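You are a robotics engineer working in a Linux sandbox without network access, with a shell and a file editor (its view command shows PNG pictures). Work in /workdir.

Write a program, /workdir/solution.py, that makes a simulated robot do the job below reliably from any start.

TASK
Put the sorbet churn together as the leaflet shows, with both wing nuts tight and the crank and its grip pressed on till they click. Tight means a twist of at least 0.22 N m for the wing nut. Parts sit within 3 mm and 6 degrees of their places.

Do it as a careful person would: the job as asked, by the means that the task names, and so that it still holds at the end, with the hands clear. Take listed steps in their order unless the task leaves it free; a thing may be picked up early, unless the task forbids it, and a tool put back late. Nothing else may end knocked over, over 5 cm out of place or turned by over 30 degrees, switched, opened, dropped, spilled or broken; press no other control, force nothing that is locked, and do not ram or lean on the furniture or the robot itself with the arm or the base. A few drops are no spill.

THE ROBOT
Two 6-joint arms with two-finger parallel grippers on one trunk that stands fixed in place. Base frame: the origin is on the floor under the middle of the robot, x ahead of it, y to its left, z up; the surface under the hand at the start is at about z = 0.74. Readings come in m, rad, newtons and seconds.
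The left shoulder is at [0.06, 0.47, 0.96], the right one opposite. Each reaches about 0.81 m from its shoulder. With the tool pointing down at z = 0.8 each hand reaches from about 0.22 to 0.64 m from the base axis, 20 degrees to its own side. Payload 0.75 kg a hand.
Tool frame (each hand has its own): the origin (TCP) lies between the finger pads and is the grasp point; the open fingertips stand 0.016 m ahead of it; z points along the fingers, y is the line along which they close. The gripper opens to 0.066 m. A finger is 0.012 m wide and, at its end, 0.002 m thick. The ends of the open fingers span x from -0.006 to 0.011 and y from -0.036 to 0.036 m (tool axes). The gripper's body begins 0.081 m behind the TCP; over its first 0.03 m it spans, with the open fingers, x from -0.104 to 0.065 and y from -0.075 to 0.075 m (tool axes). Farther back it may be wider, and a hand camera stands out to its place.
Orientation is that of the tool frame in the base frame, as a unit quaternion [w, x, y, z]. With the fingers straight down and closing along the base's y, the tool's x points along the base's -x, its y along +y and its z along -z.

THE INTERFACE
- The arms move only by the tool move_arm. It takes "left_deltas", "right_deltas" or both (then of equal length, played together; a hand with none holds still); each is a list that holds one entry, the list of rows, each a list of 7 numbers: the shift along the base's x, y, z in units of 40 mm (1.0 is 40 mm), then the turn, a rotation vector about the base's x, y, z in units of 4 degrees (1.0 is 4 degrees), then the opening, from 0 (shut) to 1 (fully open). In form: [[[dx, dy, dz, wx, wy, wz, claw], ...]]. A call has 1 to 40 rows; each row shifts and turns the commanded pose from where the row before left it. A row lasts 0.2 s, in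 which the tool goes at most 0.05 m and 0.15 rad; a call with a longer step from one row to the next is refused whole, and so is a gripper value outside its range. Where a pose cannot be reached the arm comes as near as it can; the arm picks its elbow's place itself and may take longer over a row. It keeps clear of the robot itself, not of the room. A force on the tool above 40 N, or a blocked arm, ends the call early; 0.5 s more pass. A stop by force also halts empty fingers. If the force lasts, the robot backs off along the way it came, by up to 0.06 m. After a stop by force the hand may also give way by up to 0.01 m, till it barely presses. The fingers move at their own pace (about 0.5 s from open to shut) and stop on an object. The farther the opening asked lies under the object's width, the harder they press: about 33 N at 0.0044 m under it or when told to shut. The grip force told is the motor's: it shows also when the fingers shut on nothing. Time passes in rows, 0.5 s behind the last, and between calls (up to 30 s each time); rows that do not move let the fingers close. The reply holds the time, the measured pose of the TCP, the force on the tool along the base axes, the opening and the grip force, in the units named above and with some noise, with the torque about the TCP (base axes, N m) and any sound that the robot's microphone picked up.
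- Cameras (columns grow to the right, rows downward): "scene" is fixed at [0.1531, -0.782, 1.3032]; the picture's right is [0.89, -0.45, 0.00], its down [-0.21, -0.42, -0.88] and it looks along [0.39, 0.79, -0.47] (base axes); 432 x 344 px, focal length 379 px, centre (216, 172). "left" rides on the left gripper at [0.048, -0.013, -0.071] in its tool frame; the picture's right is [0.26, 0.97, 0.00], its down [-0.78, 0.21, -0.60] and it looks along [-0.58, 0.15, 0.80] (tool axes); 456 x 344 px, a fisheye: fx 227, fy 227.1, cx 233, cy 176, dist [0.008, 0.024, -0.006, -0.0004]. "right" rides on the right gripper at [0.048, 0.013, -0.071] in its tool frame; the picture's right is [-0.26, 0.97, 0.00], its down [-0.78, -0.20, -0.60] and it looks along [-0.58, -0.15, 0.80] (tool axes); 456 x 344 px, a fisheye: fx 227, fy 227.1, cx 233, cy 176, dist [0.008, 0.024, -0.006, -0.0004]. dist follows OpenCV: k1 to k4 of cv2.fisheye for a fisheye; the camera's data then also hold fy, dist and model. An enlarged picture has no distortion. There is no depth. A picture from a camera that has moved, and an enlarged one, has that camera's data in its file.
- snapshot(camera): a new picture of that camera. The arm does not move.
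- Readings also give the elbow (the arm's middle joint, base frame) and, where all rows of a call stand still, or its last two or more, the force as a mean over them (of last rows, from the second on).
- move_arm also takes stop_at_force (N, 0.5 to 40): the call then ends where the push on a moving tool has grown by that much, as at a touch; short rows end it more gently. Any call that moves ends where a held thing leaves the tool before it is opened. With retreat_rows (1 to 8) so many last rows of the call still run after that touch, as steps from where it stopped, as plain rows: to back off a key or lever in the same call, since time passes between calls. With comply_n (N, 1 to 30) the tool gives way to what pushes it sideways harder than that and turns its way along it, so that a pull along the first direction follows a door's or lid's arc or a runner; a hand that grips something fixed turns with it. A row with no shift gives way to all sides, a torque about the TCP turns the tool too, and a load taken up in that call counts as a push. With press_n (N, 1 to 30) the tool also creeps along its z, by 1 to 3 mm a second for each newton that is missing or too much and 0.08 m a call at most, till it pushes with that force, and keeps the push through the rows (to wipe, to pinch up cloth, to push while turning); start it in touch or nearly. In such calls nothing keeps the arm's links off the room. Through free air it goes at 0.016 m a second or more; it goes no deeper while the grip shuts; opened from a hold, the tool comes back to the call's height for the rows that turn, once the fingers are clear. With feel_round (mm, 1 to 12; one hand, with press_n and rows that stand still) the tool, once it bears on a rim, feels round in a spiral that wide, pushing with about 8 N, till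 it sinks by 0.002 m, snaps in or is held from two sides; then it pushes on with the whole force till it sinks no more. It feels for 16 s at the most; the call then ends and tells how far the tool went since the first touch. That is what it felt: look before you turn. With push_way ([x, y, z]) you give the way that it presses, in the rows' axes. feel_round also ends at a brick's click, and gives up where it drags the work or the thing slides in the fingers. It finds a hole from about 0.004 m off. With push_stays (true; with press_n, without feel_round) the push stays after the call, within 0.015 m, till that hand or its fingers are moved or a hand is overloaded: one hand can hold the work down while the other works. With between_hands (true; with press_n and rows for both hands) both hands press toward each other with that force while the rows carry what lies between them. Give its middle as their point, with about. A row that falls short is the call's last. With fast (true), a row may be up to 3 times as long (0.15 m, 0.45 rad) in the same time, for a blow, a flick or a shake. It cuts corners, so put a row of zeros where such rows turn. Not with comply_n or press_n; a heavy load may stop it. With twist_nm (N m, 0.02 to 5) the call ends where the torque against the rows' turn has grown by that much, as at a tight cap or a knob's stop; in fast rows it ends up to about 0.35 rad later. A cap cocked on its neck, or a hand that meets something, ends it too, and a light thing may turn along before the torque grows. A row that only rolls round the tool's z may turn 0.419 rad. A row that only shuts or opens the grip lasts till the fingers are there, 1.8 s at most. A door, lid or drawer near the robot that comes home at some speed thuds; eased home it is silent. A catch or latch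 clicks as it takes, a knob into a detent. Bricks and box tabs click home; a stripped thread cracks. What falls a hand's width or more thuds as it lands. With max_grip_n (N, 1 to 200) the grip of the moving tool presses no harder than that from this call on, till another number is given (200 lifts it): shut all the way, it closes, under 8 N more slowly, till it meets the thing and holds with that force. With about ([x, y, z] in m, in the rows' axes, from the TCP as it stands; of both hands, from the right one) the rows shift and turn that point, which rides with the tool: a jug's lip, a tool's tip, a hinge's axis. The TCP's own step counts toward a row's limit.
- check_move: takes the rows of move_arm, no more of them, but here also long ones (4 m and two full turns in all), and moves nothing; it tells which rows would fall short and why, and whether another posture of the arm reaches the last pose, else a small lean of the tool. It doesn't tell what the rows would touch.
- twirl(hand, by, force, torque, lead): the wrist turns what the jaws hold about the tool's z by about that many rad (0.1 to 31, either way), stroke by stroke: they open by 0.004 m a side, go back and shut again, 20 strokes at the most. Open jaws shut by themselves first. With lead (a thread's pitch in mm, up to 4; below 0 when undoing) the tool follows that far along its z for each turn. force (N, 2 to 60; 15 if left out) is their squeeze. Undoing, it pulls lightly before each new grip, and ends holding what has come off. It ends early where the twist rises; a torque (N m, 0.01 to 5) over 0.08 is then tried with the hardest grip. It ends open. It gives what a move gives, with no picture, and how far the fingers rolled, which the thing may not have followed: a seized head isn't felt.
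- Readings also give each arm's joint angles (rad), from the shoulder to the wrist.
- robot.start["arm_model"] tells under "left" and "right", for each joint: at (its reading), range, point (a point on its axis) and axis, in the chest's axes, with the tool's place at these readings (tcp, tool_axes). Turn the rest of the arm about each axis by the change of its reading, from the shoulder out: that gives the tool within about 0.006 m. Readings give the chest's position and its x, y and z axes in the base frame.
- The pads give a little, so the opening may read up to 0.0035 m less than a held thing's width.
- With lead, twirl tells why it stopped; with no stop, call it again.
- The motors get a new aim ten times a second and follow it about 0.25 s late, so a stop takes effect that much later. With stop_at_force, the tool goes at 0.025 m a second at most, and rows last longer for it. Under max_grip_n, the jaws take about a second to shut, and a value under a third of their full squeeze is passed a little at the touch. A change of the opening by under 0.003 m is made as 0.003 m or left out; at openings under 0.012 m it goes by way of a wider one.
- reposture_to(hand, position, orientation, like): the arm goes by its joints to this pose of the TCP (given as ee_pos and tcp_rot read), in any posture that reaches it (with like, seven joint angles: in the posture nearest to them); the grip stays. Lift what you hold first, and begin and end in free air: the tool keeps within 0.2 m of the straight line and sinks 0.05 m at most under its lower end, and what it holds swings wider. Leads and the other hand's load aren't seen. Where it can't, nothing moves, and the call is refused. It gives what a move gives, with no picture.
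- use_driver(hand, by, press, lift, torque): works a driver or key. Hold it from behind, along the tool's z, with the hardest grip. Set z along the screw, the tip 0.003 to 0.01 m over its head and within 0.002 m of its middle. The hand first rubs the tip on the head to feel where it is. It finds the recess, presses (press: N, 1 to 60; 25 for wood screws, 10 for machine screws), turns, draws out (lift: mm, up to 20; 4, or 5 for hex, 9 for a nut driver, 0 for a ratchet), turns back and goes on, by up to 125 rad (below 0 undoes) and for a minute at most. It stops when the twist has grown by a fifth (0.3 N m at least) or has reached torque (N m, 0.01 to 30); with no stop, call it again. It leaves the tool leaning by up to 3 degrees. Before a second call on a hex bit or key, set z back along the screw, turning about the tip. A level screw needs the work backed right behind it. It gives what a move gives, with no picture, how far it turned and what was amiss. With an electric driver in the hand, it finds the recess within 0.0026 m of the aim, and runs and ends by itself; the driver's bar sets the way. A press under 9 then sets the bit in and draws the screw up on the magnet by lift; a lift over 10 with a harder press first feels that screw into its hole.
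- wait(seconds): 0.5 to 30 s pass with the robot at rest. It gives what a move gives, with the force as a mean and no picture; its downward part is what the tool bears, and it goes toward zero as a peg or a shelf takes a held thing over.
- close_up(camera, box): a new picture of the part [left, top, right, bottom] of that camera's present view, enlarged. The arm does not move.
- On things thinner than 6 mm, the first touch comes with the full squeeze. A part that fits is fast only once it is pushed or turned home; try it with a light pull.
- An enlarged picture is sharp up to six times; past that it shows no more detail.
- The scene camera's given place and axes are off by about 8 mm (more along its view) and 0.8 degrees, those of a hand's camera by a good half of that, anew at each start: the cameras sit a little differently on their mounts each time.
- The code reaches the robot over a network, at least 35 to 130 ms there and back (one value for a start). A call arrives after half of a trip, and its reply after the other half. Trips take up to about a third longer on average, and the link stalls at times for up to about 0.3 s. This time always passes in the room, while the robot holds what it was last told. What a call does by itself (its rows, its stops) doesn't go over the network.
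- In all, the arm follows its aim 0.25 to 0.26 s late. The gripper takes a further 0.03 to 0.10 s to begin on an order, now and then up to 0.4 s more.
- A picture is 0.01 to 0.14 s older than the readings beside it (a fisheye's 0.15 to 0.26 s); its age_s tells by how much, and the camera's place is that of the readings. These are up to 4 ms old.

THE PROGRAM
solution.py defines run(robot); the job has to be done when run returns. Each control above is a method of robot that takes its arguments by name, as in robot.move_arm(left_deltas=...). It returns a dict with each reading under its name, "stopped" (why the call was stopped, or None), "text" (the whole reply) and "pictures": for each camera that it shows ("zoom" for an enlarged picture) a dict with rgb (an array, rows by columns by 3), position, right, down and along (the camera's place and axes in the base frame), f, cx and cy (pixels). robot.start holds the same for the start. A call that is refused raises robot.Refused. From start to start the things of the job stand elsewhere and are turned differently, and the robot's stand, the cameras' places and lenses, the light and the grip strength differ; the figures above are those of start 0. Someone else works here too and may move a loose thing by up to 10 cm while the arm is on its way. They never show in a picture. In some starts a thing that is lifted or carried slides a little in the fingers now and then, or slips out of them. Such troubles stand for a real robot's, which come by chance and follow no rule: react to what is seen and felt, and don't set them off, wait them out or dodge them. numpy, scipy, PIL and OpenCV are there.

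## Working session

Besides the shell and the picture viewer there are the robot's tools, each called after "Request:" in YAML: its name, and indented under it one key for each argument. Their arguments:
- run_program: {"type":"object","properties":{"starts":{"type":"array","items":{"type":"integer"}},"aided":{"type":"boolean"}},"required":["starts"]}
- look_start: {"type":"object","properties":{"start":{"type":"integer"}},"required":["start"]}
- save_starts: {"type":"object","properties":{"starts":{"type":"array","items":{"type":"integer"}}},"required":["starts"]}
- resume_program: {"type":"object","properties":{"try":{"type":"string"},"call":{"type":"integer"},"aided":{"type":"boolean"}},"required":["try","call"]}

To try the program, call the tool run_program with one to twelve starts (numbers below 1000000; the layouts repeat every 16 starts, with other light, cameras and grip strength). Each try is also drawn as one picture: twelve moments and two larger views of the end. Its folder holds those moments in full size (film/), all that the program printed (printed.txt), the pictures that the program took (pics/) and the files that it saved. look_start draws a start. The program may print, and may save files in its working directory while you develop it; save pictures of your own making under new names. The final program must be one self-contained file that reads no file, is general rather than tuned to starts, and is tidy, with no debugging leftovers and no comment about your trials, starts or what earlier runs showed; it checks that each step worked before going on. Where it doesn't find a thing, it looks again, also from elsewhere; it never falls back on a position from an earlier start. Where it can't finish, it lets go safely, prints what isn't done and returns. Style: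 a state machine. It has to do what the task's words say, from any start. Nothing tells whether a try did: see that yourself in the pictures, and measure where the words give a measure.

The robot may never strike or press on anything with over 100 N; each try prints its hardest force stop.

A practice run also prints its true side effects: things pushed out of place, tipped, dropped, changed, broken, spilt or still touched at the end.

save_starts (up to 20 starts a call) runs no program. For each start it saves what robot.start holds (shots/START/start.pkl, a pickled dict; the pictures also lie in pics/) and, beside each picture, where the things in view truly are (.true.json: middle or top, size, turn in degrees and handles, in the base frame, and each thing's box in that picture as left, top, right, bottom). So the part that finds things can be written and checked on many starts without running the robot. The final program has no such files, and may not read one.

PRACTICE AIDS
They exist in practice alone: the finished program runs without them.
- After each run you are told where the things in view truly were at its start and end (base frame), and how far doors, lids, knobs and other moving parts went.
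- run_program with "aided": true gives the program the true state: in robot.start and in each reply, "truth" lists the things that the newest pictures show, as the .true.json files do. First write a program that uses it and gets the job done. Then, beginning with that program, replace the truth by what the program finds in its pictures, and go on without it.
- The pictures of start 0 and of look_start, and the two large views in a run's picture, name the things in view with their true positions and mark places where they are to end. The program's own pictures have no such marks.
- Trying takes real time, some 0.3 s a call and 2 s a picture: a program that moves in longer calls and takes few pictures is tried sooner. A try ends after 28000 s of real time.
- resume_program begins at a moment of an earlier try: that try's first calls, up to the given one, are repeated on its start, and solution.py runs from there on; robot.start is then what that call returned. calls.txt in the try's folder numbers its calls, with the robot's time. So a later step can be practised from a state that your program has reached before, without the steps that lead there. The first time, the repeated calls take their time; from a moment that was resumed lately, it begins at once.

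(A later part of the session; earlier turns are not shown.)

```bash
cd /workdir && wc -l src/*.py dev/*.py && cat src/g_hands.py
```

```text
   147 src/a_geometry.py
   279 src/b_shapes.py
   316 src/c_vision.py
   200 src/d_arm.py
   212 src/e_plan.py
   261 src/f_bench.py
   244 src/g_hands.py
   379 src/h_churn.py
   166 src/i_job.py
    79 dev/ba.py
    11 dev/cfg.py
    17 dev/dv.py
     7 dev/e1.py
    20 dev/e2.py
    20 dev/e3.py
    15 dev/e4.py
    14 dev/e5.py
     6 dev/ed.py
    54 dev/exp.py
    82 dev/hook.py
    44 dev/kin.py
    26 dev/lay.py
     7 dev/m.py
    45 dev/models.py
    32 dev/off.py
  2176 dev/prog.py
    13 dev/show.py
    64 dev/sim.py
    37 dev/t1.py
    41 dev/t10.py
    20 dev/t11.py
    14 dev/t2.py
    11 dev/t20.py
     9 dev/t21.py
    19 dev/t22.py
    13 dev/t23.py
    10 dev/t24.py
    10 dev/t25.py
    18 dev/t26.py
    15 dev/t27.py
    16 dev/t28.py
    30 dev/t3.py
    23 dev/t30.py
    22 dev/t31.py
    21 dev/t32.py
    14 dev/t33.py
    18 dev/t34.py
    32 dev/t35.py
    11 dev/t36.py
     5 dev/t37.py
    19 dev/t4.py
     5 dev/t40.py
    12 dev/t41.py
     4 dev/t42.py
     9 dev/t5.py
    17 dev/t50.py
    16 dev/t51.py
    10 dev/t52.py
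    13 dev/t53.py
    14 dev/t54.py
    15 dev/t55.py
    23 dev/t56.py
    16 dev/t6.py
    17 dev/t7.py
    35 dev/t8.py
     8 dev/t9.py
    19 dev/tune.py
   241 dev/vis.py
  5838 total


# ---------------------------------------------------------------------------------------------------- handling

NEARLY, IN_HAND = (4, 4, 1.5, .5, .5, 5), (1.5, 1, 1.5, 2, 4, 3)
SWINGS = sorted(range(-35, 36, 5), key=abs)
AXLE, SPARE = .07, 14 * MM


class Load:
    """A part in a hand: its pose in the tool's frame and its width between the fingers."""

    def __init__(self, part, pose, width):
        self.part, self.pose, self.width = part, pose, width

    def fills(self, gap):
        return max(self.width - 4.5 * MM, .5 * MM) < gap < self.width + 2.5 * MM

    def swung(self, degrees):
        """The poses that the part has if it pivots between the finger pads."""
        return shift(z=.012) @ turn('y', np.array(degrees) * DEG) @ shift(z=-.012) @ self.pose


class Handler(Bench):
    """Picks parts up, sets them down and draws the tub over the table."""

    def __init__(self, robot):
        super().__init__(robot)
        self.reserved = np.zeros((0, 3))

    def measure(self, part, guesses, spread, pictures, about=None):
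        """The pose of a part in pictures, or None. The first guess will do if it fits well; else all are tried."""
        fits, least = [], LEAST_QUALITY[part.name]
        for guess in guesses:
            fits.append(Fit(part.shape, guess, doubt(guess, spread, about), pictures, self.others(part)))
            if fits[0].quality > least + .1:
                break
        fit = max(fits, key=lambda fit: fit.quality)
        return fit.pose if fit.quality > least else None

    def sight(self, arm, part, spread=NEARLY, spins=(0,)):
        """Measures a standing part with one camera."""
        picture = arm.look(move(part.pose, part.shape.points) + self.rng.uniform(-.01, .01, part.shape.points.shape))
        pose = self.measure(part, part.pose @ turn('z', np.array(spins) * DEG), spread, [picture])
        if pose is None:
            raise Lost(part)
        part.put(pose)

    def take(self, arm, part, grasp, width):
        """Shuts the fingers on a part, after a last look at it."""
        arm.spread = width + OPENING
        arm.claw = min(arm.spread / OPEN, 1.)
        self.travel(arm, inverse(arm.hand, backed(part.pose @ grasp, HOVER)))
        self.sight(arm, part)
        tool = part.pose @ grasp
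        tool = nudged(tool, np.r_[0, 0, 0, np.cross(tool[:3, 1], unit(tool[:3, 1] * (1, 1, 0)))])
        tool = raised(tool, max(part.skin[:, 2].min() + MM - move(tool, FINGER_POINTS)[:, 2].min(), 0))
        part.failed.append((arm.hand, tool))
        for height in (.035, .018, .007):
            arm.reach(raised(tool, height))
        arm.settle(tool, close=.9 * MM)
        if norm(arm.miss(tool)[:3]) > 4 * MM:
            raise Trouble(f'the fingers did not get to the {part.name}')
        arm.grip(0)
        load = Load(part, inv(tool) @ part.pose, width)
        if not load.fills(arm.gap):
            raise Trouble(f'the fingers did not get the {part.name}')
        part.failed.pop()
        arm.load = load

    def pick(self, arm, part, grasp, width, lift):
        self.take(arm, part, grasp, width)
        arm.rise(lift)
        if part.kind.swings:
            self.dangle(arm)
        self.feel(arm)

    @staticmethod
    def dangle(arm):
        """Slackens the grip by degrees, so that the part swings nearly upright, and tightens it again."""
        for squeeze in (18, 12, 8, 6, 4, 200):
            arm.play(np.array([arm.aim] * 5), max_grip_n=squeeze)
        arm.load.pose = max(arm.load.swung(range(-180, 180)), key=lambda pose: (arm.tool @ pose)[2, 2])

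    def feel(self, arm):
        """Measures how a part sits in the fingers, with that hand's camera."""
        load, tool = arm.load, arm.tool
        picture = arm.look(move(tool @ load.swung((-10, 10)), load.part.shape.points).reshape(-1, 3))
        pose = self.measure(load.part, tool @ load.swung(SWINGS), IN_HAND, [picture], tool @ shift(z=.012))
        if pose is not None:
            load.pose = inv(tool) @ pose

    def release(self, arm):
        """Opens the fingers and lifts them off."""
        arm.unload()
        arm.grip(arm.spread)
        arm.rise(HOVER)

    def set_down(self, arm, pose):
        part = arm.load.part
        self.travel(arm, inverse(arm.hand, raised(pose @ inv(arm.load.pose), HOVER)))
        self.feel(arm)
        tool = pose @ inv(arm.load.pose)
        for height in (.025, .007):
            arm.reach(raised(tool, height))
        arm.line(raised(tool, -3 * MM))
        self.release(arm)
        part.put(pose)
        self.sight(arm, part)

    def put_back(self, arm):
        """Sets the held part down wherever the hand can."""
        load = arm.load
        places, waste = self.stops(load.part)
        poses = (places[:, None] @ load.part.kind.alike).reshape(-1, 4, 4)
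        costs = self.room().cost(arm.hand, poses @ inv(load.pose), load.width + OPENING, HOVER)
        if costs.min(initial=np.inf) == np.inf:
            raise Trouble(f'there is no place to set the {load.part.name} down')
        self.set_down(arm, poses[(costs + np.repeat(waste, len(load.part.kind.alike))).argmin()])

    def stops(self, part):
        """Free places on the table for a part, and a cost for each that favours leaving wide spaces whole."""
        empty = self.bare & (self.room(part).heights < TABLE + MM) & (self.from_reserved(part) > .012)
        free = cv2.distanceTransform(np.uint8(empty), cv2.DIST_L2, 5) * Room.STEP
        reach = np.min([norm(Room.PLACES - shoulder[:2]) for shoulder in SHOULDER.values()], 0)
        poses = []
        for rest in part.kind.usual + [np.eye(4)] * (part.name == 'grip'):
            outline = thinned(move(rest, part.shape.points) * (1, 1, 0), .008)
            cells = (free > np.ptp(outline, axis=0)[:2].min() / 2 + SPARE) & (reach > .27) & (reach < .68)
            spots = shift(*Room.PLACES[::2, ::2][cells[::2, ::2]].T, TABLE)
            for yaw in np.arange(0, 2 * np.pi if len(part.kind.yaws(rest)) > 1 else .1, np.pi / 6):
                fitting = spots[free.flat[Room.cell(move(spots @ turn('z', yaw), outline))].min(-1) > SPARE]
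                while len(fitting):
                    spot = fitting[(free + .05 * reach).flat[Room.cell(fitting[:, :2, 3])].argmin()]
                    poses.append(spot @ turn('z', yaw) @ rest)
                    fitting = fitting[norm((fitting - spot)[:, :2, 3]) > .07]
        poses = np.array(poses).reshape(-1, 4, 4)
        return poses, 8 * np.minimum(free.flat[Room.cell(move(poses, part.shape.middle))], .1)

    # ---- the tub

    def tub_goal(self):
        """Where both arms reach into the tub, and the right hand stands upright over both studs."""
        x = max(self.front + .095, .38)
        reach = min(.5 + (x - .38) / 2, .53)
        way = np.array([x - SHOULDER['right'][0], 0])
        way[1] = np.sqrt(reach ** 2 - way[0] ** 2)
        now = heading(self.tub.pose[:, 0])
        return shift(*SHOULDER['right'][:2] + way, TABLE) @ turn('z', now + wrap(heading(way) + np.pi / 2 - now, np.pi))

    def tub_is_handy(self):
        studs = move(self.tub.pose, [(k * STUD, 0, 0) for k in both(1)])
        miss = offset(self.tub.pose, self.tub_goal())
        return norm(studs[:, :2] - SHOULDER['right'][:2]).max() < .547 and norm(miss[:2]) < .025 and miss[0] < .015

    def tub_way(self, grip, goal):
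        """The poses by which the tub, led by a point of its rim, comes to its goal: it trails like a cart."""
        axle = shift(*-AXLE * unit(grip[:2])) @ turn('z', heading(grip))
        start, end = self.tub.pose @ axle, goal @ axle
        way, first = end[:2, 3] - start[:2, 3], heading(start[:, 0])
        course = first + wrap(heading(way) - first) if norm(way) > .012 else first
        marks = np.array([(*start[:2, 3], first), (*start[:2, 3], course), (*end[:2, 3], course),
                          (*end[:2, 3], course + wrap(heading(end[:, 0]) - course))])
        length = np.r_[0, np.cumsum(norm(np.diff(marks, axis=0) * (1, 1, .16)) + 1e-9)]
        x, y, yaw = (np.interp(np.linspace(0, length[-1], 40), length, column) for column in marks.T)
        return shift(x, y, TABLE) @ turn('z', yaw) @ inv(axle), length[-1] / 39

    def plan_draw(self):
        """The hand, the grasp and the tub's poses of the pull that brings it nearest to its goal."""
        tub, goal, plans = self.tub, self.tub_goal(), []
        room = Room(self.ground, [tub.skin])
        grasps = (tub.kind.alike[:, None] @ tub.kind.grasps).reshape(-1, 4, 4)
        for hand in HANDS:
            costs = room.cost(hand, tub.pose @ grasps, tub.kind.widths[0] + OPENING, HOVER)
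            for grasp, cost in zip(grasps[costs < np.inf], costs[costs < np.inf]):
                poses, step = self.tub_way(grasp[:3, 3], goal)
                q = inverse(hand, poses @ grasp)
                good = within(q, .08) & (q[:, 4] > .3) & within(inverse(hand, raised(poses @ grasp, HOVER)), .03)
                done = int(np.cumprod(good & (abs(np.diff(q, axis=0, prepend=q[:1])).max(1) < .2)).sum())
                if done > 3:
                    left = norm(offset(poses[done - 1], goal) * (1, 1, 1, 0, 0, .1))
                    stretch = max(1.2 - q[:done, 2].min(), 0)
                    plans.append((left + .35 * step * done + .004 * cost + .12 * stretch, hand, grasp, poses[:done]))
        if not plans:
            raise Trouble('no hand can draw the tub')
        return min(plans, key=lambda plan: plan[0])[1:]

    def reserve(self, grasp, poses):
        """Notes the space that the tub and the hand that draws it pass through."""
        goal = self.tub_goal()
        sweep = np.r_[poses, [nudged(poses[-1], k * offset(poses[-1], goal)) for k in np.linspace(0, 1, 20)]]
        tub = thinned(move(inv(self.tub.pose), self.tub.skin), 6 * MM)
        tub[:, 2] = np.where(norm(tub[:, :2]) < .1, 0, .095)
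        tools = np.r_[poses @ grasp, backed(poses[[0, -1]] @ grasp, HOVER)]
        self.reserved = np.r_[move(sweep, tub).reshape(-1, 3), move(tools, hand_points(.03)).reshape(-1, 3)]

    def from_reserved(self, part):
        """How far each cell lies from the reserved space, as far as that is low enough to matter to a part."""
        outside = np.ones(Room.CELLS, np.uint8)
        outside.flat[Room.cell(self.reserved[self.reserved[:, 2] < part.skin[:, 2].max() + .015])] = 0
        return cv2.distanceTransform(outside, cv2.DIST_L2, 5) * Room.STEP

    def in_the_way(self):
        return [part for part in self.standing(self.tub)
                if not part.fitted and self.from_reserved(part).flat[Room.cell(part.skin)].min() < SPARE]

    def draw(self, hand, grasp, poses):
        """Draws the tub along in short steps, lifting a little so that it does not tip."""
        arm, tub = self.use(hand), self.tub
        self.take(arm, tub, grasp, tub.kind.widths[0])
        marks, lift, stops = list(poses @ grasp), .016, 0
        for _ in range(110):
            step = arm.miss(marks[0]) * (1, 1, 0, 0, 0, 1)
            length = norm(step * (1, 1, 1, .1, .1, .1))
            if length < (.014 if len(marks) > 1 else .006):
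                marks.pop(0)
            else:
                try:
                    arm.line(raised(arm.tool, lift) if lift else nudged(arm.tool, step * min(1, .014 / length)), .033)
                    lift = 0
                except Stop:
                    lift, stops = .016 + SAG, stops + 1
            if not marks or stops > 4:
                break
        arm.relax()
        self.release(arm)
        self.find_tub(arm)

    def find_tub(self, arm):
        """Measures the tub anew; what is fitted in it has gone along."""
        (parts, whole), before = self.built(), self.tub.pose
        near = flat(before)
        for distance in (.32, .42, .36):
            self.aim(arm, move(near, whole.middle), distance, np.array([-.4, -.4 * SIDE[arm.hand], 1]))
            picture = arm.look()
            chart = Chart([picture], near[:2, 3] - .25, near[:2, 3] + .25)
            pose = self.spot_tub(whole, chart, self.tub.kind.yaws(np.eye(4)), ON_TABLE, [near]).pose
            pose = max(pose @ self.tub.kind.alike, key=lambda pose: pose[:3, 0] @ near[:3, 0])
            fit = Fit(whole, pose, doubt(pose, ON_TABLE), [picture, arm.look(move(pose, whole.points))], self.others(*parts))
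            if fit.quality > LEAST_QUALITY['tub']:
                for part in parts:
                    part.put(fit.pose @ inv(before) @ part.pose)
                return
        raise Trouble('the tub is not to be seen')
```

```bash
cd /workdir && cat src/h_churn.py
```

```text
# ---------------------------------------------------------------------------------------------------- assembly

Seat = collections.namedtuple('Seat', 'on z entry stations guide')
# For each part: what it sits on and how high (mm); the height over that seat at which it enters something and those
# by which it goes on down; and the loose part over which it slides.
SEATS = {'can': Seat('tub', 18, 130, (118, 98, 55, 25, 14, 8, 3), None),
         'pack': Seat('tub', 18, 130, (115, 96, 55, 20, 9, 3), None),
         'dasher': Seat('can', 4, 130, (112, 95, 55, 25, 14, 5), None),
         'lid': Seat('can', 120, 82, (75, 66, 56, 35, 14, 10, 4), 'dasher'),
         'bridge': Seat('tub', 172, 48, (40, 32, 29, 20, 10, 3), None),
         'bush': Seat('bridge', 2, 48, (41, 32, 23, 13, 4), 'dasher'),
         'nut': Seat('bridge', 12, 14, (16, 11), None), 'crank': Seat('dasher', 181, 17, (19, 11), 'dasher'),
         'grip': Seat('crank', 9, 27, (29, 21, 14), 'crank')}
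CLEAR, WING_ROOM, TIGHT = 16 * MM, 52 * MM, .34
TOPS = {'crank': (16.5, 13), 'grip': (55, 2)}  # where fingertips press on a part, and how far apart (mm)
LIGHT_PUSH = {'press_n': 3, 'push_way': [0, 0, -1]}
RELATIVE = (3, 3, 3, .4, .4, .8)


class Churn(Handler):
    """Fits the parts into the tub. The idle hand's camera watches from the side."""

    def __init__(self, robot):
        super().__init__(robot)
        self.posts = {}

    def base(self, name, tub):
        """The pose of the part of that name in the churn: as measured, or as it is to be in a tub at that pose."""
        if name == 'tub':
            return tub
        part, seat = self.named(name)[0], SEATS[name]
        return part.pose if part.fitted else raised(self.base(seat.on, tub), seat.z * MM)

    def seats(self, name, tub):
        """The free places for a part in the churn."""
        below = self.base(SEATS[name].on, tub)
        if name != 'crank':
            below = raised(flat(below), below[2, 3] - TABLE)
        axis = below @ shift(z=SEATS[name].z * MM)
        spins = turn('z', np.arange(0, 2 * np.pi / len(KINDS[name].alike) - .01, 15 * DEG))
        if name == 'pack':
            places = axis @ turn('z', np.arange(45, 360, 90) * DEG) @ shift(CAP)
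        elif name == 'nut':
            places = np.concatenate([axis @ shift(k * STUD) @ spins for k in both(1)])
        elif name == 'crank':
            places = axis @ turn('z', both(np.pi / 2))
        elif name == 'bridge':
            places = axis[None]
        else:
            places = axis @ shift(PIN * (name == 'grip')) @ spins
        taken = [part.pose for part in self.named(name) if part.fitted]
        return np.array([place for place in places if all(norm((place - other)[:2, 3]) > .04 for other in taken)])

    def like_seats(self, part):
        return (self.seats(part.name, self.tub.pose)[:, None] @ part.kind.alike).reshape(-1, 4, 4)

    def nearest_seat(self, part, pose):
        seats = self.like_seats(part)
        return seats[norm(offset(seats, pose[None]) * (1, 1, 1, .05, .05, .05)).argmin()]

    def lift(self, part):
        """How far a part is lifted straight up when it is taken."""
        inside = norm(part.pose[:2, 3] - self.tub.pose[:2, 3]) < .13 and part.pose[2, 3] > TABLE + .012
        return SEATS[part.name].entry * MM + CLEAR if inside else NECK + .02 if part.kind.swings else HOVER

    def plan(self, part, early=False):
        """The next move of a part; an early one only takes it out of the tub's way."""
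        room = stop_room = goal_room = self.room(part)
        tub = self.tub.pose
        if early:
            tub = self.tub_goal()
            ghost = move(tub @ inv(self.tub.pose), self.tub.skin)
            stop_room, goal_room = Room(room.heights, [ghost]), Room(self.ground, [ghost])
        return cheapest_move(part, self.lift(part), self.seats(part.name, tub), SEATS[part.name].entry * MM + CLEAR,
                             lambda: self.stops(part), (room, stop_room, goal_room), early)

    def watch(self, arm):
        """Takes the idle arm to where its camera sees the churn from the side."""
        tub, q = self.posts.get(arm.hand, (None, None))
        if tub is None or norm((tub - self.tub.pose)[:3, 3]) > .02:
            target, side = move(self.tub.pose, (0, 0, .18)), np.array([-.2, -SIDE[arm.hand], .7])
            tall = Room(self.room().heights, [move(self.tub.pose, lattice(both(130), both(130), (290, 300), 4))])
            q, stray = tall.vantages(arm, target, .42, side, .15, self.rng)
            q = q[(stray + .3 * norm(q[:, 3:] - (0, 1, 0))).argmin()]
            self.posts[arm.hand] = self.tub.pose, q
        if abs(arm.q - q).max() > .06:
            self.travel(arm, q)

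    def hover(self, arm, tool):
        """Brings one hand to a pose over the churn, and the other to where it watches."""
        other = self.other(arm)
        if SIDE[arm.hand] * (arm.tool - tool)[1, 3] > .08:
            self.park(other)
        else:
            self.watch(other)
        self.travel(arm, inverse(arm.hand, tool))
        self.watch(other)

    def views(self, points, part, pose):
        """Both cameras' pictures of the points, each tied to the churn by what it shows of it beside a part at pose."""
        built, whole = self.built(part)
        near = move(self.tub.pose, whole.points)
        away = norm(near - points.mean(0))
        near, pictures = near[away < away.min() + .06], []
        for arm in self.arms.values():
            picture, other = arm.look(np.r_[points, near]), self.other(arm)
            picture.fingers += fingers(other.tool, other.gap) + [(BODY, other.tool)]
            fit = Fit(whole, self.tub.pose, doubt(self.tub.pose, RELATIVE, frame(p=near.mean(0))), [picture],
                      self.others(part, *built) + [(part.shape, pose)])
            if fit.quality > LEAST_QUALITY['tub'] and abs(offset(self.tub.pose, fit.pose)[5]) < 1.5 * DEG:
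                picture.anchor(self.tub.pose, fit)
                pictures.append(picture)
        if not pictures:
            raise Lost(self.tub)
        return pictures

    def gauge_load(self, arm):
        """Measures the held part against the churn, and anew what it is to slide over."""
        load, tool = arm.load, arm.tool
        part, guess = load.part, tool @ load.pose
        pictures = self.views(move(guess, part.shape.points), part, guess)
        pose = self.measure(part, tool @ load.swung(SWINGS[:7]), (2, 2, 2, 2, 3, 3), pictures, tool)
        if pose is None:
            raise Trouble(f'the {part.name} does not sit in the fingers as it should')
        load.pose = inv(tool) @ pose
        for guide in self.named(SEATS[part.name].guide):
            fit = Fit(guide.shape, guide.pose, doubt(guide.pose, (.3, .3, .3, .3, .3, 1)), pictures, self.others(guide), 1.5 * MM)
            guide.put(fit.pose)

    def height(self, arm, goal):
        """How far the held part is over a pose."""
        return (arm.tool @ arm.load.pose - goal)[2, 3]

    def way_in(self, part, goal):
        """The poses by which a part goes down to its seat; the first is just over where it enters."""
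        seat = SEATS[part.name]
        heights = np.array([seat.entry + 5, *seat.stations]) * MM
        poses = raised(goal, heights)
        if part.name == 'lid':
            top = move(self.named('dasher')[0].pose, (0, 0, .198))
            poses[:, :2, 3] += np.outer(np.interp(heights, (.035, .075), (0, 1)), (top - goal[:3, 3])[:2])
        return poses

    def line_up(self, arm, goal):
        """Brings the held part, by sight, to just over where it enters. Returns its seat as last measured."""
        load = arm.load
        self.hover(arm, raised(self.way_in(load.part, goal)[0] @ inv(load.pose), CLEAR))
        if load.part.name == 'nut':
            for angle in np.array(both(2.9)) * (1 if arm.q[5] > 0 else -1):
                arm.spin(angle)
        for height in (5 * MM, 0, 0):
            before = load.pose
            self.gauge_load(arm)
            goal = self.nearest_seat(load.part, goal)
            pose = self.way_in(load.part, goal)[0]
            arm.settle(raised(pose @ inv(load.pose), height), load.pose[:3, 3], (1 if height else .4) * MM)
            if not height and norm(offset(before, load.pose) * (1, 1, 1, .05, .05, .05)) < 1.2 * MM:
                break
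        return goal

    def sink(self, arm, pose, slack=3 * MM):
        """Lets the held part down to a pose; where it bears on a rim, it feels round for the hole."""
        arm.line(pose @ inv(arm.load.pose))
        for _ in range(2):
            height = self.height(arm, pose)
            if height > slack and arm.force[2] < 12:
                arm.line(raised(pose @ inv(arm.load.pose), max(height - 5 * MM, 0)))
        if self.height(arm, pose) > slack:
            arm.press(10, feel_round=4)
            arm.ease()
        if self.height(arm, pose) > slack:
            raise Trouble(f'the {arm.load.part.name} does not go in')

    def best_seat(self, arm, holds):
        """The seat that the hand reaches best, and with which of the poses that the part may have in it; or None."""
        part = arm.load.part
        goals = self.like_seats(part)
        tools = (goals[:, None] @ inv(holds)).reshape(-1, 4, 4)
        costs = self.room().cost(arm.hand, tools, arm.load.width + OPENING, SEATS[part.name].entry * MM + CLEAR)
        k = costs.argmin()
        return (goals[k // len(holds)], holds[k % len(holds)]) if costs[k] < np.inf else None

    def choose_seat(self, arm):
        """The seat for the held part. A hanging part is left to swing anew till the hand can lean as it has to."""
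        load = arm.load
        for extra in (12, 22, 4, None):
            choice = self.best_seat(arm, load.pose[None])
            if choice:
                return choice[0]
            choice = load.part.kind.swings and extra and self.best_seat(arm, load.swung(range(-90, 91, 5)))
            if not choice:
                raise Trouble(f'the {load.part.name} cannot be brought to its place as it is held')
            tool = raised(choice[0] @ inv(choice[1]), SEATS[load.part.name].entry * MM + CLEAR)
            lean = turn('y', extra * DEG * np.sign(tool[2, 0]))
            self.hover(arm, tool @ shift(z=.012) @ lean @ shift(z=-.012))
            self.dangle(arm)
            self.feel(arm)

    def insert(self, arm, goal):
        goal = self.line_up(arm, goal)
        poses = self.way_in(arm.load.part, goal)
        for pose in poses[1:]:
            if self.height(arm, pose) > 0:
                self.sink(arm, pose)
        if arm.load.part.name in ('can', 'pack'):
            arm.settle(poses[-1] @ inv(arm.load.pose), arm.load.pose[:3, 3], .4 * MM, 8)
        elif arm.load.part.name not in ('nut', 'crank', 'grip'):
            arm.line(goal @ inv(arm.load.pose))

    # ---- fastening

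    def start_nut(self, arm):
        """Presses the held nut on its thread, turns it in and lets go."""
        arm.press(3)
        arm.roll(min(Q_HIGH[5] - arm.q[5], np.pi), .3, twist_nm=.15, **LIGHT_PUSH)
        arm.unload()
        arm.ease()
        arm.grip(WING_ROOM)

    def nut_grasp(self, arm, nut, way):
        """The tool's pose on a nut from which the wrist can roll farthest that way."""
        tools = raised(flat(nut.pose), nut.pose[2, 3] - TABLE) @ nut.kind.alike @ nut.kind.grasps[0]
        rolls = way * inverse(arm.hand, tools)[:, 5]
        return tools[np.where(rolls > Q_LOW[5], rolls, np.inf).argmin()]

    def sight_nut(self, arm, nut):
        self.sight(arm, nut, (1.5, 1.5, 2, .5, .5, 10), (0, 15, 30, 45, 60, -20, -40, 90))

    def stroke(self, arm, nut, angle, step, twist, **options):
        """Takes a nut on its stud anew, turns it and lets go. Tells whether the twist came to that much."""
        tool = self.nut_grasp(arm, nut, np.sign(angle))
        arm.spin(inverse(arm.hand, tool)[5] - arm.q[5])
        arm.settle(tool, close=1.3 * MM)
        arm.grip(0)
        before = arm.q[5]
        stopped = arm.roll(np.clip(before + angle, Q_LOW[5], Q_HIGH[5]) - before, step, twist_nm=twist, **options)['stopped']
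        nut.put(nut.pose @ turn('z', before - arm.q[5]))
        if options:
            arm.ease()
        arm.grip(WING_ROOM)
        if stopped:
            arm.rise(10 * MM)
        self.sight_nut(arm, nut)
        return 'torque' in (stopped or '')

    def screw(self, arm, nut):
        """Runs a nut down, stroke by stroke, and tightens it. One that binds on the way is turned back."""
        if norm(arm.tool[:3, 3] - nut.middle) > .025:
            arm.claw, tool = WING_ROOM / OPEN, self.nut_grasp(arm, nut, 1)
            self.hover(arm, raised(tool, HOVER))
            arm.reach(raised(tool, .015))
        self.sight_nut(arm, nut)
        top = nut.pose[2, 3]
        for count in range(24):
            idle = count > 2 and top - nut.pose[2, 3] < .8 * MM < self.miss(nut)[2] - 3 * MM
            if self.stroke(arm, nut, 6, .3, .12, **LIGHT_PUSH if idle else {}):
                if self.miss(nut)[2] > 4 * MM:
                    for _ in range(2):
                        self.stroke(arm, nut, -6, .3, .5)
                elif self.stroke(arm, nut, 1.2, .03, TIGHT):
                    return
        raise Trouble('the nut does not get tight')

    @staticmethod
    def click(arm):
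        """Presses down, harder and harder, and tells whether that was heard to click. It stops if the fingers slide."""
        heard, top = '', None
        for force in (7, 13, 18, 22, 26, 29):
            heard += arm.press(force)['text'].partition('heard:')[2].partition('\n')[0]
            top = top or arm.tool[2, 3]
            clicked = 'snap' in heard or 'click' in heard
            if clicked or top - arm.tool[2, 3] > 9 * MM:
                break
        arm.ease()
        return clicked

    def push_home(self, part):
        """Presses on the top of a part that is on its seat, with the fingertips; tells whether it clicks."""
        height, gap = TOPS[part.name]
        tools = np.array([part.pose @ turn('z', a) @ pinch for a in np.arange(4) * np.pi / 2
                          for pinch, _ in pinches((0, 0, height), 0, (0,), (0, 8), 17)])
        costs = np.array([self.room(part).cost(hand, tools, gap * MM, HOVER) for hand in HANDS])
        if costs.min() == np.inf:
            raise Trouble(f'no hand reaches the top of the {part.name}')
        arm, grasp = self.use(HANDS[costs.min(1).argmin()]), inv(part.pose) @ tools[costs.min(0).argmin()]
        self.travel(arm, inverse(arm.hand, raised(part.pose @ grasp, .04)))
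        self.sight(arm, part)
        arm.grip(gap * MM)
        arm.reach(raised(part.pose @ grasp, .015))
        arm.settle(raised(part.pose @ grasp, 3 * MM), close=.8 * MM)
        clicked = self.click(arm)
        arm.rise(HOVER)
        arm.grip(OPEN)
        return clicked

    def square_crank(self, arm):
        """Turns the held crank across the bridge, as far as the hand can, and the dasher with it."""
        crank, start = arm.tool @ arm.load.pose, arm.tool
        axis, ways = frame(p=crank[:3, 3]), []
        for side in both(np.pi / 2):
            angle = wrap(heading(self.tub.pose[:, 0]) + side - heading(crank[:, 0]))
            turns = axis @ turn('z', np.linspace(0, angle, int(abs(angle) / (8 * DEG)) + 2)) @ inv(axis)
            good = self.room(*self.named('dasher')).cost(arm.hand, turns @ start, arm.spread, HOVER) < np.inf
            good &= abs(np.diff(inverse(arm.hand, turns @ start), axis=0, prepend=[arm.q])).max(1) < .5
            pin = move(turns[-1] @ crank, (PIN, 0, 0))
            ways.append((10 * (not good[1:].all()) + norm(pin - SHOULDER['right']) + .02 * abs(angle), turns[1:]))
        cost, turns = min(ways, key=lambda way: way[0])
        if cost < 10:
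            for tool in turns @ start:
                arm.line(tool)
            arm.settle(turns[-1] @ start, close=1.5 * MM, tries=2)
            dasher = self.named('dasher')[0]
            dasher.put(dasher.pose @ turn('z', offset(start, arm.tool)[5]))

    # ---- checking and recovering

    def miss(self, part):
        """The step from the nearest seat to a part."""
        return offset(self.nearest_seat(part, part.pose), part.pose)

    def check(self, part, guesses):
        """Measures a part that has been let go in the churn."""
        pictures = self.views(move(part.pose, part.shape.points), part, part.pose)
        tilt = .3 if part.name == 'pack' else 1.5
        fit = max((Fit(part.shape, guess, doubt(guess, (2, 2, 2, tilt, tilt, 3)), pictures, self.others(part))
                   for guess in guesses), key=lambda fit: fit.quality)
        if fit.quality < LEAST_QUALITY[part.name]:
            raise Lost(part)
        part.put(fit.pose)

    def sits(self, part):
        """Whether a part is in its place. Only the can and the packs have room to stand beside it."""
        miss, free = self.miss(part), part.name in ('can', 'pack')
        return (norm(miss[:2]) < (2.3 if free else 4) * MM and abs(miss[2]) < 3 * MM and norm(miss[3:5]) < 4 * DEG
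                and (part.name != 'pack' or abs(miss[5]) < 4.5 * DEG))

    def is_started(self, part):
        """Whether a part that has to be fastened is on its stud, shaft or pin."""
        miss = self.miss(part)
        return norm(miss[:2]) < 4 * MM and miss[2] < (SEATS[part.name].entry - 4) * MM and norm(miss[3:5]) < 12 * DEG

    def back_out(self, arm):
        """Lifts a hand, and what it holds, clear of what is round it."""
        if arm.load:
            arm.load.part.put(arm.tool @ arm.load.pose)
            lowest = arm.load.part.skin[:, 2].min()
            top = self.room().grown[2][Room.cell(arm.load.part.skin)].max()
            if lowest < top:
                arm.rise(top - lowest + 5 * MM)
            return
        if arm.claw == 0:
            arm.grip(arm.spread)
        if self.room().over(move(arm.tool, hand_points(arm.gap)), 2).min() < .02:
            arm.rise(HOVER)

    def find_in_churn(self, part):
        """Looks for a part in its nearest seat and over it; tells whether it is there."""
        seat, last = self.nearest_seat(part, part.pose), part.pose
        heights = np.array([0, *(h for h in SEATS[part.name].stations if h < 45)]) * MM
        spins = turn('z', np.arange(0, np.pi, 20 * DEG) if part.name in ('nut', 'dasher') else [0])
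        part.put(seat)
        self.watch(self.arms['left'])
        self.aim(self.arms['right'], part.middle, .25, np.array([-.3, -.4, 1]))
        try:
            self.check(part, (raised(seat, heights)[:, None] @ spins).reshape(-1, 4, 4))
        except Lost:
            part.put(last)
        return part.pose is not last

    def find_again(self, part):
        """Looks for a part that is not where it was: in its seat if it may have fallen there, else round about."""
        if part is self.tub:
            return self.find_tub(self.use('left' if self.arms['right'].load else 'right'))
        if norm((part.pose - self.nearest_seat(part, part.pose))[:2, 3]) > .04 or not self.find_in_churn(part):
            near = part.middle * (1, 1, 0) + UP * TABLE
            part.put(None)
            self.search(near)
```

```bash
cd /workdir && cat src/i_job.py && cat src/d_arm.py
```

```text
# --------------------------------------------------------------------------------------------------------- job

ORDER = ('can', 'pack', 'dasher', 'lid', 'bridge', 'bush', 'nut', 'crank', 'grip')
FASTENING = {'nut': 'screw', 'crank': 'click', 'grip': 'click'}
PATIENCE = 8


class Job:
    """The state machine. Each state is a method that returns the name of the next one."""

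    def __init__(self, robot):
        self.churn, self.state, self.move = Churn(robot), 'survey', None
        self.trouble, self.mishaps, self.fast = None, collections.Counter(), set()

    @property
    def arm(self):
        return self.churn.arms[self.move.hand]

    @property
    def part(self):
        return self.move and self.move.part

    def step(self):
        try:
            self.state = getattr(self, self.state)()
        except (Trouble, ValueError) as trouble:
            print(f'{self.state}: {trouble}')
            self.trouble = trouble
            self.mishaps[self.part] += 1
            self.state = 'recover' if self.mishaps[self.part] < PATIENCE else 'finish'

    def survey(self):
        self.churn.survey(self.churn.calibrate())
        return 'choose'

    def choose(self):
        """Picks the next step of the leaflet."""
        churn = self.churn
        churn.search()
        if not any(part.fitted for part in churn.parts) and not churn.tub_is_handy():
            return 'draw_tub'
        churn.reserved = np.zeros((0, 3))
        for name in ORDER:
            parts = [part for part in churn.named(name) if not part.fitted]
            for part in parts:
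                if part in self.fast or name not in FASTENING and churn.sits(part):
                    part.fitted = True
                    return 'choose'
                if name in FASTENING and churn.is_started(part) and (name == 'nut' or self.mishaps[part] % 3 < 2):
                    self.move = Move(0, part, 'right', None, None, part.pose, True)
                    return 'screw' if name == 'nut' else 'push_home'
            if parts:
                return self.begin([churn.plan(part) for part in parts])
        return 'finish'

    def begin(self, moves):
        self.move = min(moves, key=lambda move: move.cost)
        if self.move.cost == np.inf:
            raise Trouble(f'no hand can move the {self.part.name}')
        return 'pick'

    def draw_tub(self):
        """Draws the tub nearer, or first clears its way."""
        plan = self.churn.plan_draw()
        self.churn.reserve(*plan[1:])
        parts = self.churn.in_the_way()
        if parts:
            wide = [part for part in parts if part.name in ('can', 'lid')]
            moves = [self.churn.plan(part, early=True) for part in wide]
            if all(move.cost == np.inf for move in moves):
                moves += [self.churn.plan(part, early=True) for part in parts if part not in wide]
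            return self.begin(moves)
        self.churn.draw(*plan)
        return 'choose'

    def pick(self):
        arm = self.churn.use(self.move.hand, self.part.middle)
        self.churn.pick(arm, self.part, self.move.grasp, self.move.width, self.churn.lift(self.part))
        return 'insert' if self.move.is_goal else 'set_down'

    def set_down(self):
        self.churn.set_down(self.churn.use(self.move.hand, self.move.pose[:3, 3]), self.move.pose)
        return 'choose'

    def insert(self):
        self.churn.insert(self.arm, self.churn.choose_seat(self.arm))
        return FASTENING.get(self.part.name, 'let_go')

    def screw(self):
        if self.arm.load:
            self.churn.start_nut(self.arm)
        self.churn.screw(self.arm, self.part)
        self.fast.add(self.part)
        self.churn.back_out(self.arm)
        return 'check'

    def click(self):
        if self.churn.click(self.arm):
            self.fast.add(self.part)
            if self.part.name == 'crank':
                self.churn.square_crank(self.arm)
        return 'let_go'

    def push_home(self):
        if not self.churn.push_home(self.part):
            raise Trouble(f'the {self.part.name} does not click')
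        self.fast.add(self.part)
        return 'check'

    def let_go(self):
        self.churn.release(self.arm)
        self.arm.grip(OPEN)
        return 'check'

    def check(self):
        churn, part = self.churn, self.part
        churn.check(part, [part.pose] + [churn.nearest_seat(part, part.pose)] * (part not in self.fast))
        if not churn.sits(part):
            raise Trouble(f'the {part.name} is beside its place')
        return 'choose'

    def recover(self):
        """Frees the hands, and finds out where things are."""
        churn = self.churn
        for arm in churn.arms.values():
            if arm.load and arm.load.part is churn.tub:
                self.trouble = Lost(arm.unload())
                arm.relax()
            elif arm.load and arm.load.part in self.fast:
                arm.unload()
            elif arm.load and not arm.load.fills(arm.gap):
                self.trouble = Lost(arm.unload())
            churn.back_out(arm)
        if isinstance(self.trouble, Lost) and self.trouble.part not in self.fast:
            churn.find_again(self.trouble.part)
        if churn.bare is None:
            return 'survey'
        if not (self.move and self.arm.load):
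            return 'choose'
        churn.feel(self.arm)
        return 'insert' if self.move.is_goal and self.mishaps[self.part] % 3 else 'put_back'

    def put_back(self):
        self.churn.put_back(self.churn.use(self.move.hand))
        return 'choose'

    def finish(self):
        """Sets down what a hand still holds, takes the hands clear and tells what is not done."""
        churn = self.churn
        for arm in sorted(churn.arms.values(), key=lambda arm: not arm.load):
            for action in (churn.back_out, churn.put_back, churn.park):
                try:
                    if arm.load or action != churn.put_back:
                        action(arm)
                except (Trouble, ValueError) as trouble:
                    print(f'finish: {trouble}')
        undone = [part.name for name in ORDER for part in churn.named(name) if not part.fitted]
        print('Not fitted: ' + ', '.join(undone) if undone else 'The churn is put together.')


def run(robot):
    job = Job(robot)
    while job.state:
        job.step()


# -------------------------------------------------------------------------------------------------------- arms

SAG = 6 * MM


class Stop(Trouble):
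    """The robot has ended a move early."""


class Refusal(Trouble):
    """The robot has not begun a move."""


class Arm:
    """One arm with its gripper and camera. Its poses are true ones: the calibration is applied to all readings."""

    def __init__(self, robot, hand):
        self.robot, self.hand, self.claw, self.spread, self.at_rest = robot, hand, 1., OPEN, False
        self.note(robot.start)
        self.aim, self.lead, self.slop, self.load = self.read, np.zeros(6), np.ones(6), None
        self.first_picture = robot.start['pictures'][hand]
        self.calibration = Calibration(hand, inv(self.read) @ camera_pose(self.first_picture))
        self.gain = white_balance(self.first_picture)

    def note(self, reply):
        self.read = frame(Rotation.from_quat(np.roll(reply[self.hand + '_tcp_rot'], -1)).as_matrix(),
                          reply[self.hand + '_ee_pos'])
        self.gap, self.force = reply[self.hand + '_finger_gap'], np.array(reply[self.hand + '_wrist_force'])
        return reply

    @property
    def q(self):
        return inverse(self.hand, self.read) + self.calibration.errors[:6]

    @property
    def tool(self):
        return self.calibration.true(self.read)

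    def reading(self, q):
        """What the tool's pose reads at true joint angles."""
        return forward(self.hand, q - self.calibration.errors[:6])

    def backlash(self, q):
        """How far each joint's aim has to lead it before its friction lets it move; slop is learnt in short moves."""
        reach = ELBOW[0] * np.cos(q[1]) + ELBOW[1] * np.sin(q[1]) + FOREARM * np.sin(q[1] + q[2])
        return np.array([.15, 1.8 * max(reach, .1), .37, .14, .19, .13]) * DEG * self.slop

    def play(self, aims, longest=.14, **options):
        """Commands one aim after the other, in rows that turn by `longest` rad at the most; returns the last reply."""
        steps = offset(np.concatenate([[self.aim], aims[:-1]]), aims)
        shares = 1 + np.maximum(norm(steps[:, :3]) / .047, norm(steps[:, 3:]) / longest).astype(int)
        steps = np.repeat(steps / shares[:, None], shares, 0) / ([.04] * 3 + [4 * DEG] * 3)
        rows, self.at_rest = np.c_[steps, np.full(len(steps), self.claw)].round(5).tolist(), False
        for k in range(0, len(rows), 40):
            try:
                reply = self.note(self.robot.move_arm(**{self.hand + '_deltas': [rows[k:k + 40]]}, **options))
            except self.robot.Refused as refusal:
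                raise Refusal(f'a move was refused: {refusal}')
            self.aim = self.read
            if reply['stopped']:
                break
        else:
            self.aim = aims[-1]
        if self.load and not self.load.fills(self.gap):
            raise Trouble(f'the {self.load.part.name} has slipped out of the fingers')
        if reply['stopped'] and not options:
            raise Stop(f'the {self.hand} arm stopped: {reply["stopped"]}')
        return reply

    def follow(self, path, speed, **options):
        """Runs smoothly along joint angles that lie close together, at up to `speed` m a second.

        The aim leads each joint by its backlash, and keeps whatever bias it has besides.
        """
        poses = self.reading(path)
        steps = offset(poses[:-1], poses[1:])
        length = np.r_[0, np.cumsum(np.maximum(norm(steps[:, :3]), .3 * norm(steps[:, 3:])) + 1e-9)]
        rows = int(length[-1] / (.2 * speed)) + 1
        pace = np.minimum(1, np.minimum(np.arange(1, rows + 3), np.arange(rows + 2, 0, -1)) / 3) if rows > 2 else np.ones(rows)
        done = np.cumsum(pace) / pace.sum()
        marks = np.transpose([np.interp(np.r_[0, done] * length[-1], length, column) for column in path.T])
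        bias, aims = offset(self.reading(path[0] + self.lead), self.aim), []
        for before, q in zip(marks, marks[1:]):
            self.lead = np.clip(self.lead + 4 * (q - before), *both(self.backlash(q)))
            aims.append(nudged(self.reading(q + self.lead), bias))
        return self.play(np.array(aims), **options)

    def line(self, pose, speed=.08, **options):
        """Shifts the aim by the straight way from where the tool is to pose."""
        start = self.tool
        way = offset(start, pose)
        path = inverse(self.hand, np.array([nudged(start, k * way) for k in np.linspace(0, 1, 12)]))
        if not within(path[-1], -.12):
            raise Trouble(f'the {self.hand} arm does not reach')
        before = self.lead
        reply = self.follow(path, speed, **options)
        wanted, moved, play = path[-1] - path[0], self.q - path[0], self.backlash(self.q)
        if norm(way[:3]) < .012 and self.force[2] < 8 and not options:
            excess = (moved - wanted) * np.sign(wanted) * (abs(self.lead - before) > play)
            self.slop = np.clip(self.slop * np.clip(1 - .25 * excess / play, .75, 1.1), .3, 1.3)
        lead = np.where(abs(moved) < .15 * DEG, self.lead + wanted - moved, np.sign(moved))
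        self.lead = np.clip(np.where(abs(path - path[0]).max(0) > .5 * DEG, self.lead, lead), *both(self.backlash(self.q)))
        return reply

    def miss(self, pose, point=(0, 0, 0)):
        """The step from the tool's pose to `pose`, told at a point of the tool."""
        return offset(self.tool @ shift(*point), pose @ shift(*point))

    def reach(self, pose):
        """Goes straight to a pose, where nothing should be in the way."""
        self.line(pose)
        if self.force[2] > 12 and self.miss(pose)[2] < -4.5 * MM:
            raise Trouble(f'something is in the way of the {self.hand} hand')

    def settle(self, pose, point=(0, 0, 0), close=.5 * MM):
        """Corrects till a point of the tool is close to where it lies at pose; each try asks a little less."""
        for allowed in close * np.arange(1, 3, .2):
            miss = self.miss(pose, point)
            if norm(miss[:2]) < allowed and abs(miss[2]) < max(2 * MM, allowed) and norm(miss[3:]) < 18 * allowed:
                break
            self.reach(pose)

    def is_free(self):
        """Notes that nothing touches the arm, which tells where its aim lies."""
        self.aim = frame(self.aim[:3, :3], self.reading(self.q + self.lead)[:3, 3] + UP * SAG)

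    def rise(self, height):
        """Goes straight up, as far as the arm can."""
        poses = raised(self.tool, np.linspace(0, height, 12))
        reached = int(np.cumprod(within(inverse(self.hand, poses[1:]), -.1)).sum())
        if reached:
            self.line(poses[reached])

    def relax(self):
        """Brings the aim back to the tool, so that the arm no longer pushes."""
        self.lead = np.zeros(6)
        self.play(frame(self.aim[:3, :3], np.linspace(self.aim[:3, 3], self.read[:3, 3] + UP * SAG, 6)))

    def press(self, force, **options):
        """Pushes straight down with that force."""
        return self.play(np.array([self.aim] * 5), press_n=force, push_way=[0, 0, -1], **options)

    def ease(self):
        """Lifts the aim after a press, till the arm no longer pushes."""
        for _ in range(8):
            if self.force[2] > 5:
                self.play(np.array([raised(self.aim, (self.force[2] + 3) * .4 * MM)] * 2))
        self.is_free()

    def roll(self, angle, step=.41, **options):
        """Turns the wrist alone, by `step` rad a row at the most."""
        aims = self.aim @ turn('z', np.linspace(0, angle, int(abs(angle) / step) + 2)[1:])
        try:
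            return self.play(aims, .415, **options)
        except Refusal:
            return self.play(aims, **options)

    def spin(self, angle):
        """Rolls the free hand. If it tips in half a turn, that tells how the aim's axis really lies."""
        axis = self.read[:3, 2]
        self.roll(angle)
        if abs(abs(angle) - np.pi) < .8:
            self.aim = nudged(self.aim, np.r_[0, 0, 0, np.cross(axis, self.read[:3, 2]) / 2])

    def grip(self, gap):
        self.claw = min(gap / OPEN, 1.)
        self.play(np.array([self.aim]))

    def unload(self):
        """Notes that the held part stays where it is now, and returns it."""
        load, self.load = self.load, None
        load.part.put(self.tool @ load.pose)
        return load.part

    def look(self, points=None):
        """A picture of the whole view, or enlarged round the points."""
        if not self.at_rest:
            self.note(self.robot.wait(seconds=.5))
            self.at_rest = True
        if points is None:
            return self.posed(self.robot.snapshot(camera=self.hand)['pictures'][self.hand])
        view = self.posed(self.first_picture)
        uv = view.project(points)
        uv = uv[view.shows(points)]
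        if not len(uv) or np.ptp(uv, axis=0).max() > 210:
            return self.look()
        half = max(38, np.ptp(uv, axis=0).max() * .55 + 8)
        middle = np.clip((uv.min(0) + uv.max(0)) / 2, half, view.size - half)
        corners = [int(v) for v in np.r_[middle - half, middle + half]]
        return self.posed(self.robot.close_up(camera=self.hand, box=corners)['pictures']['zoom'])

    def posed(self, data):
        return self.repose(Picture(data, self.gain), self.read, self.gap)

    def repose(self, picture, read, gap):
        tool = self.calibration.true(read)
        picture.pose, picture.fingers, picture.taken = tool @ self.calibration.mount, fingers(tool, gap), (read, gap)
        return picture
```

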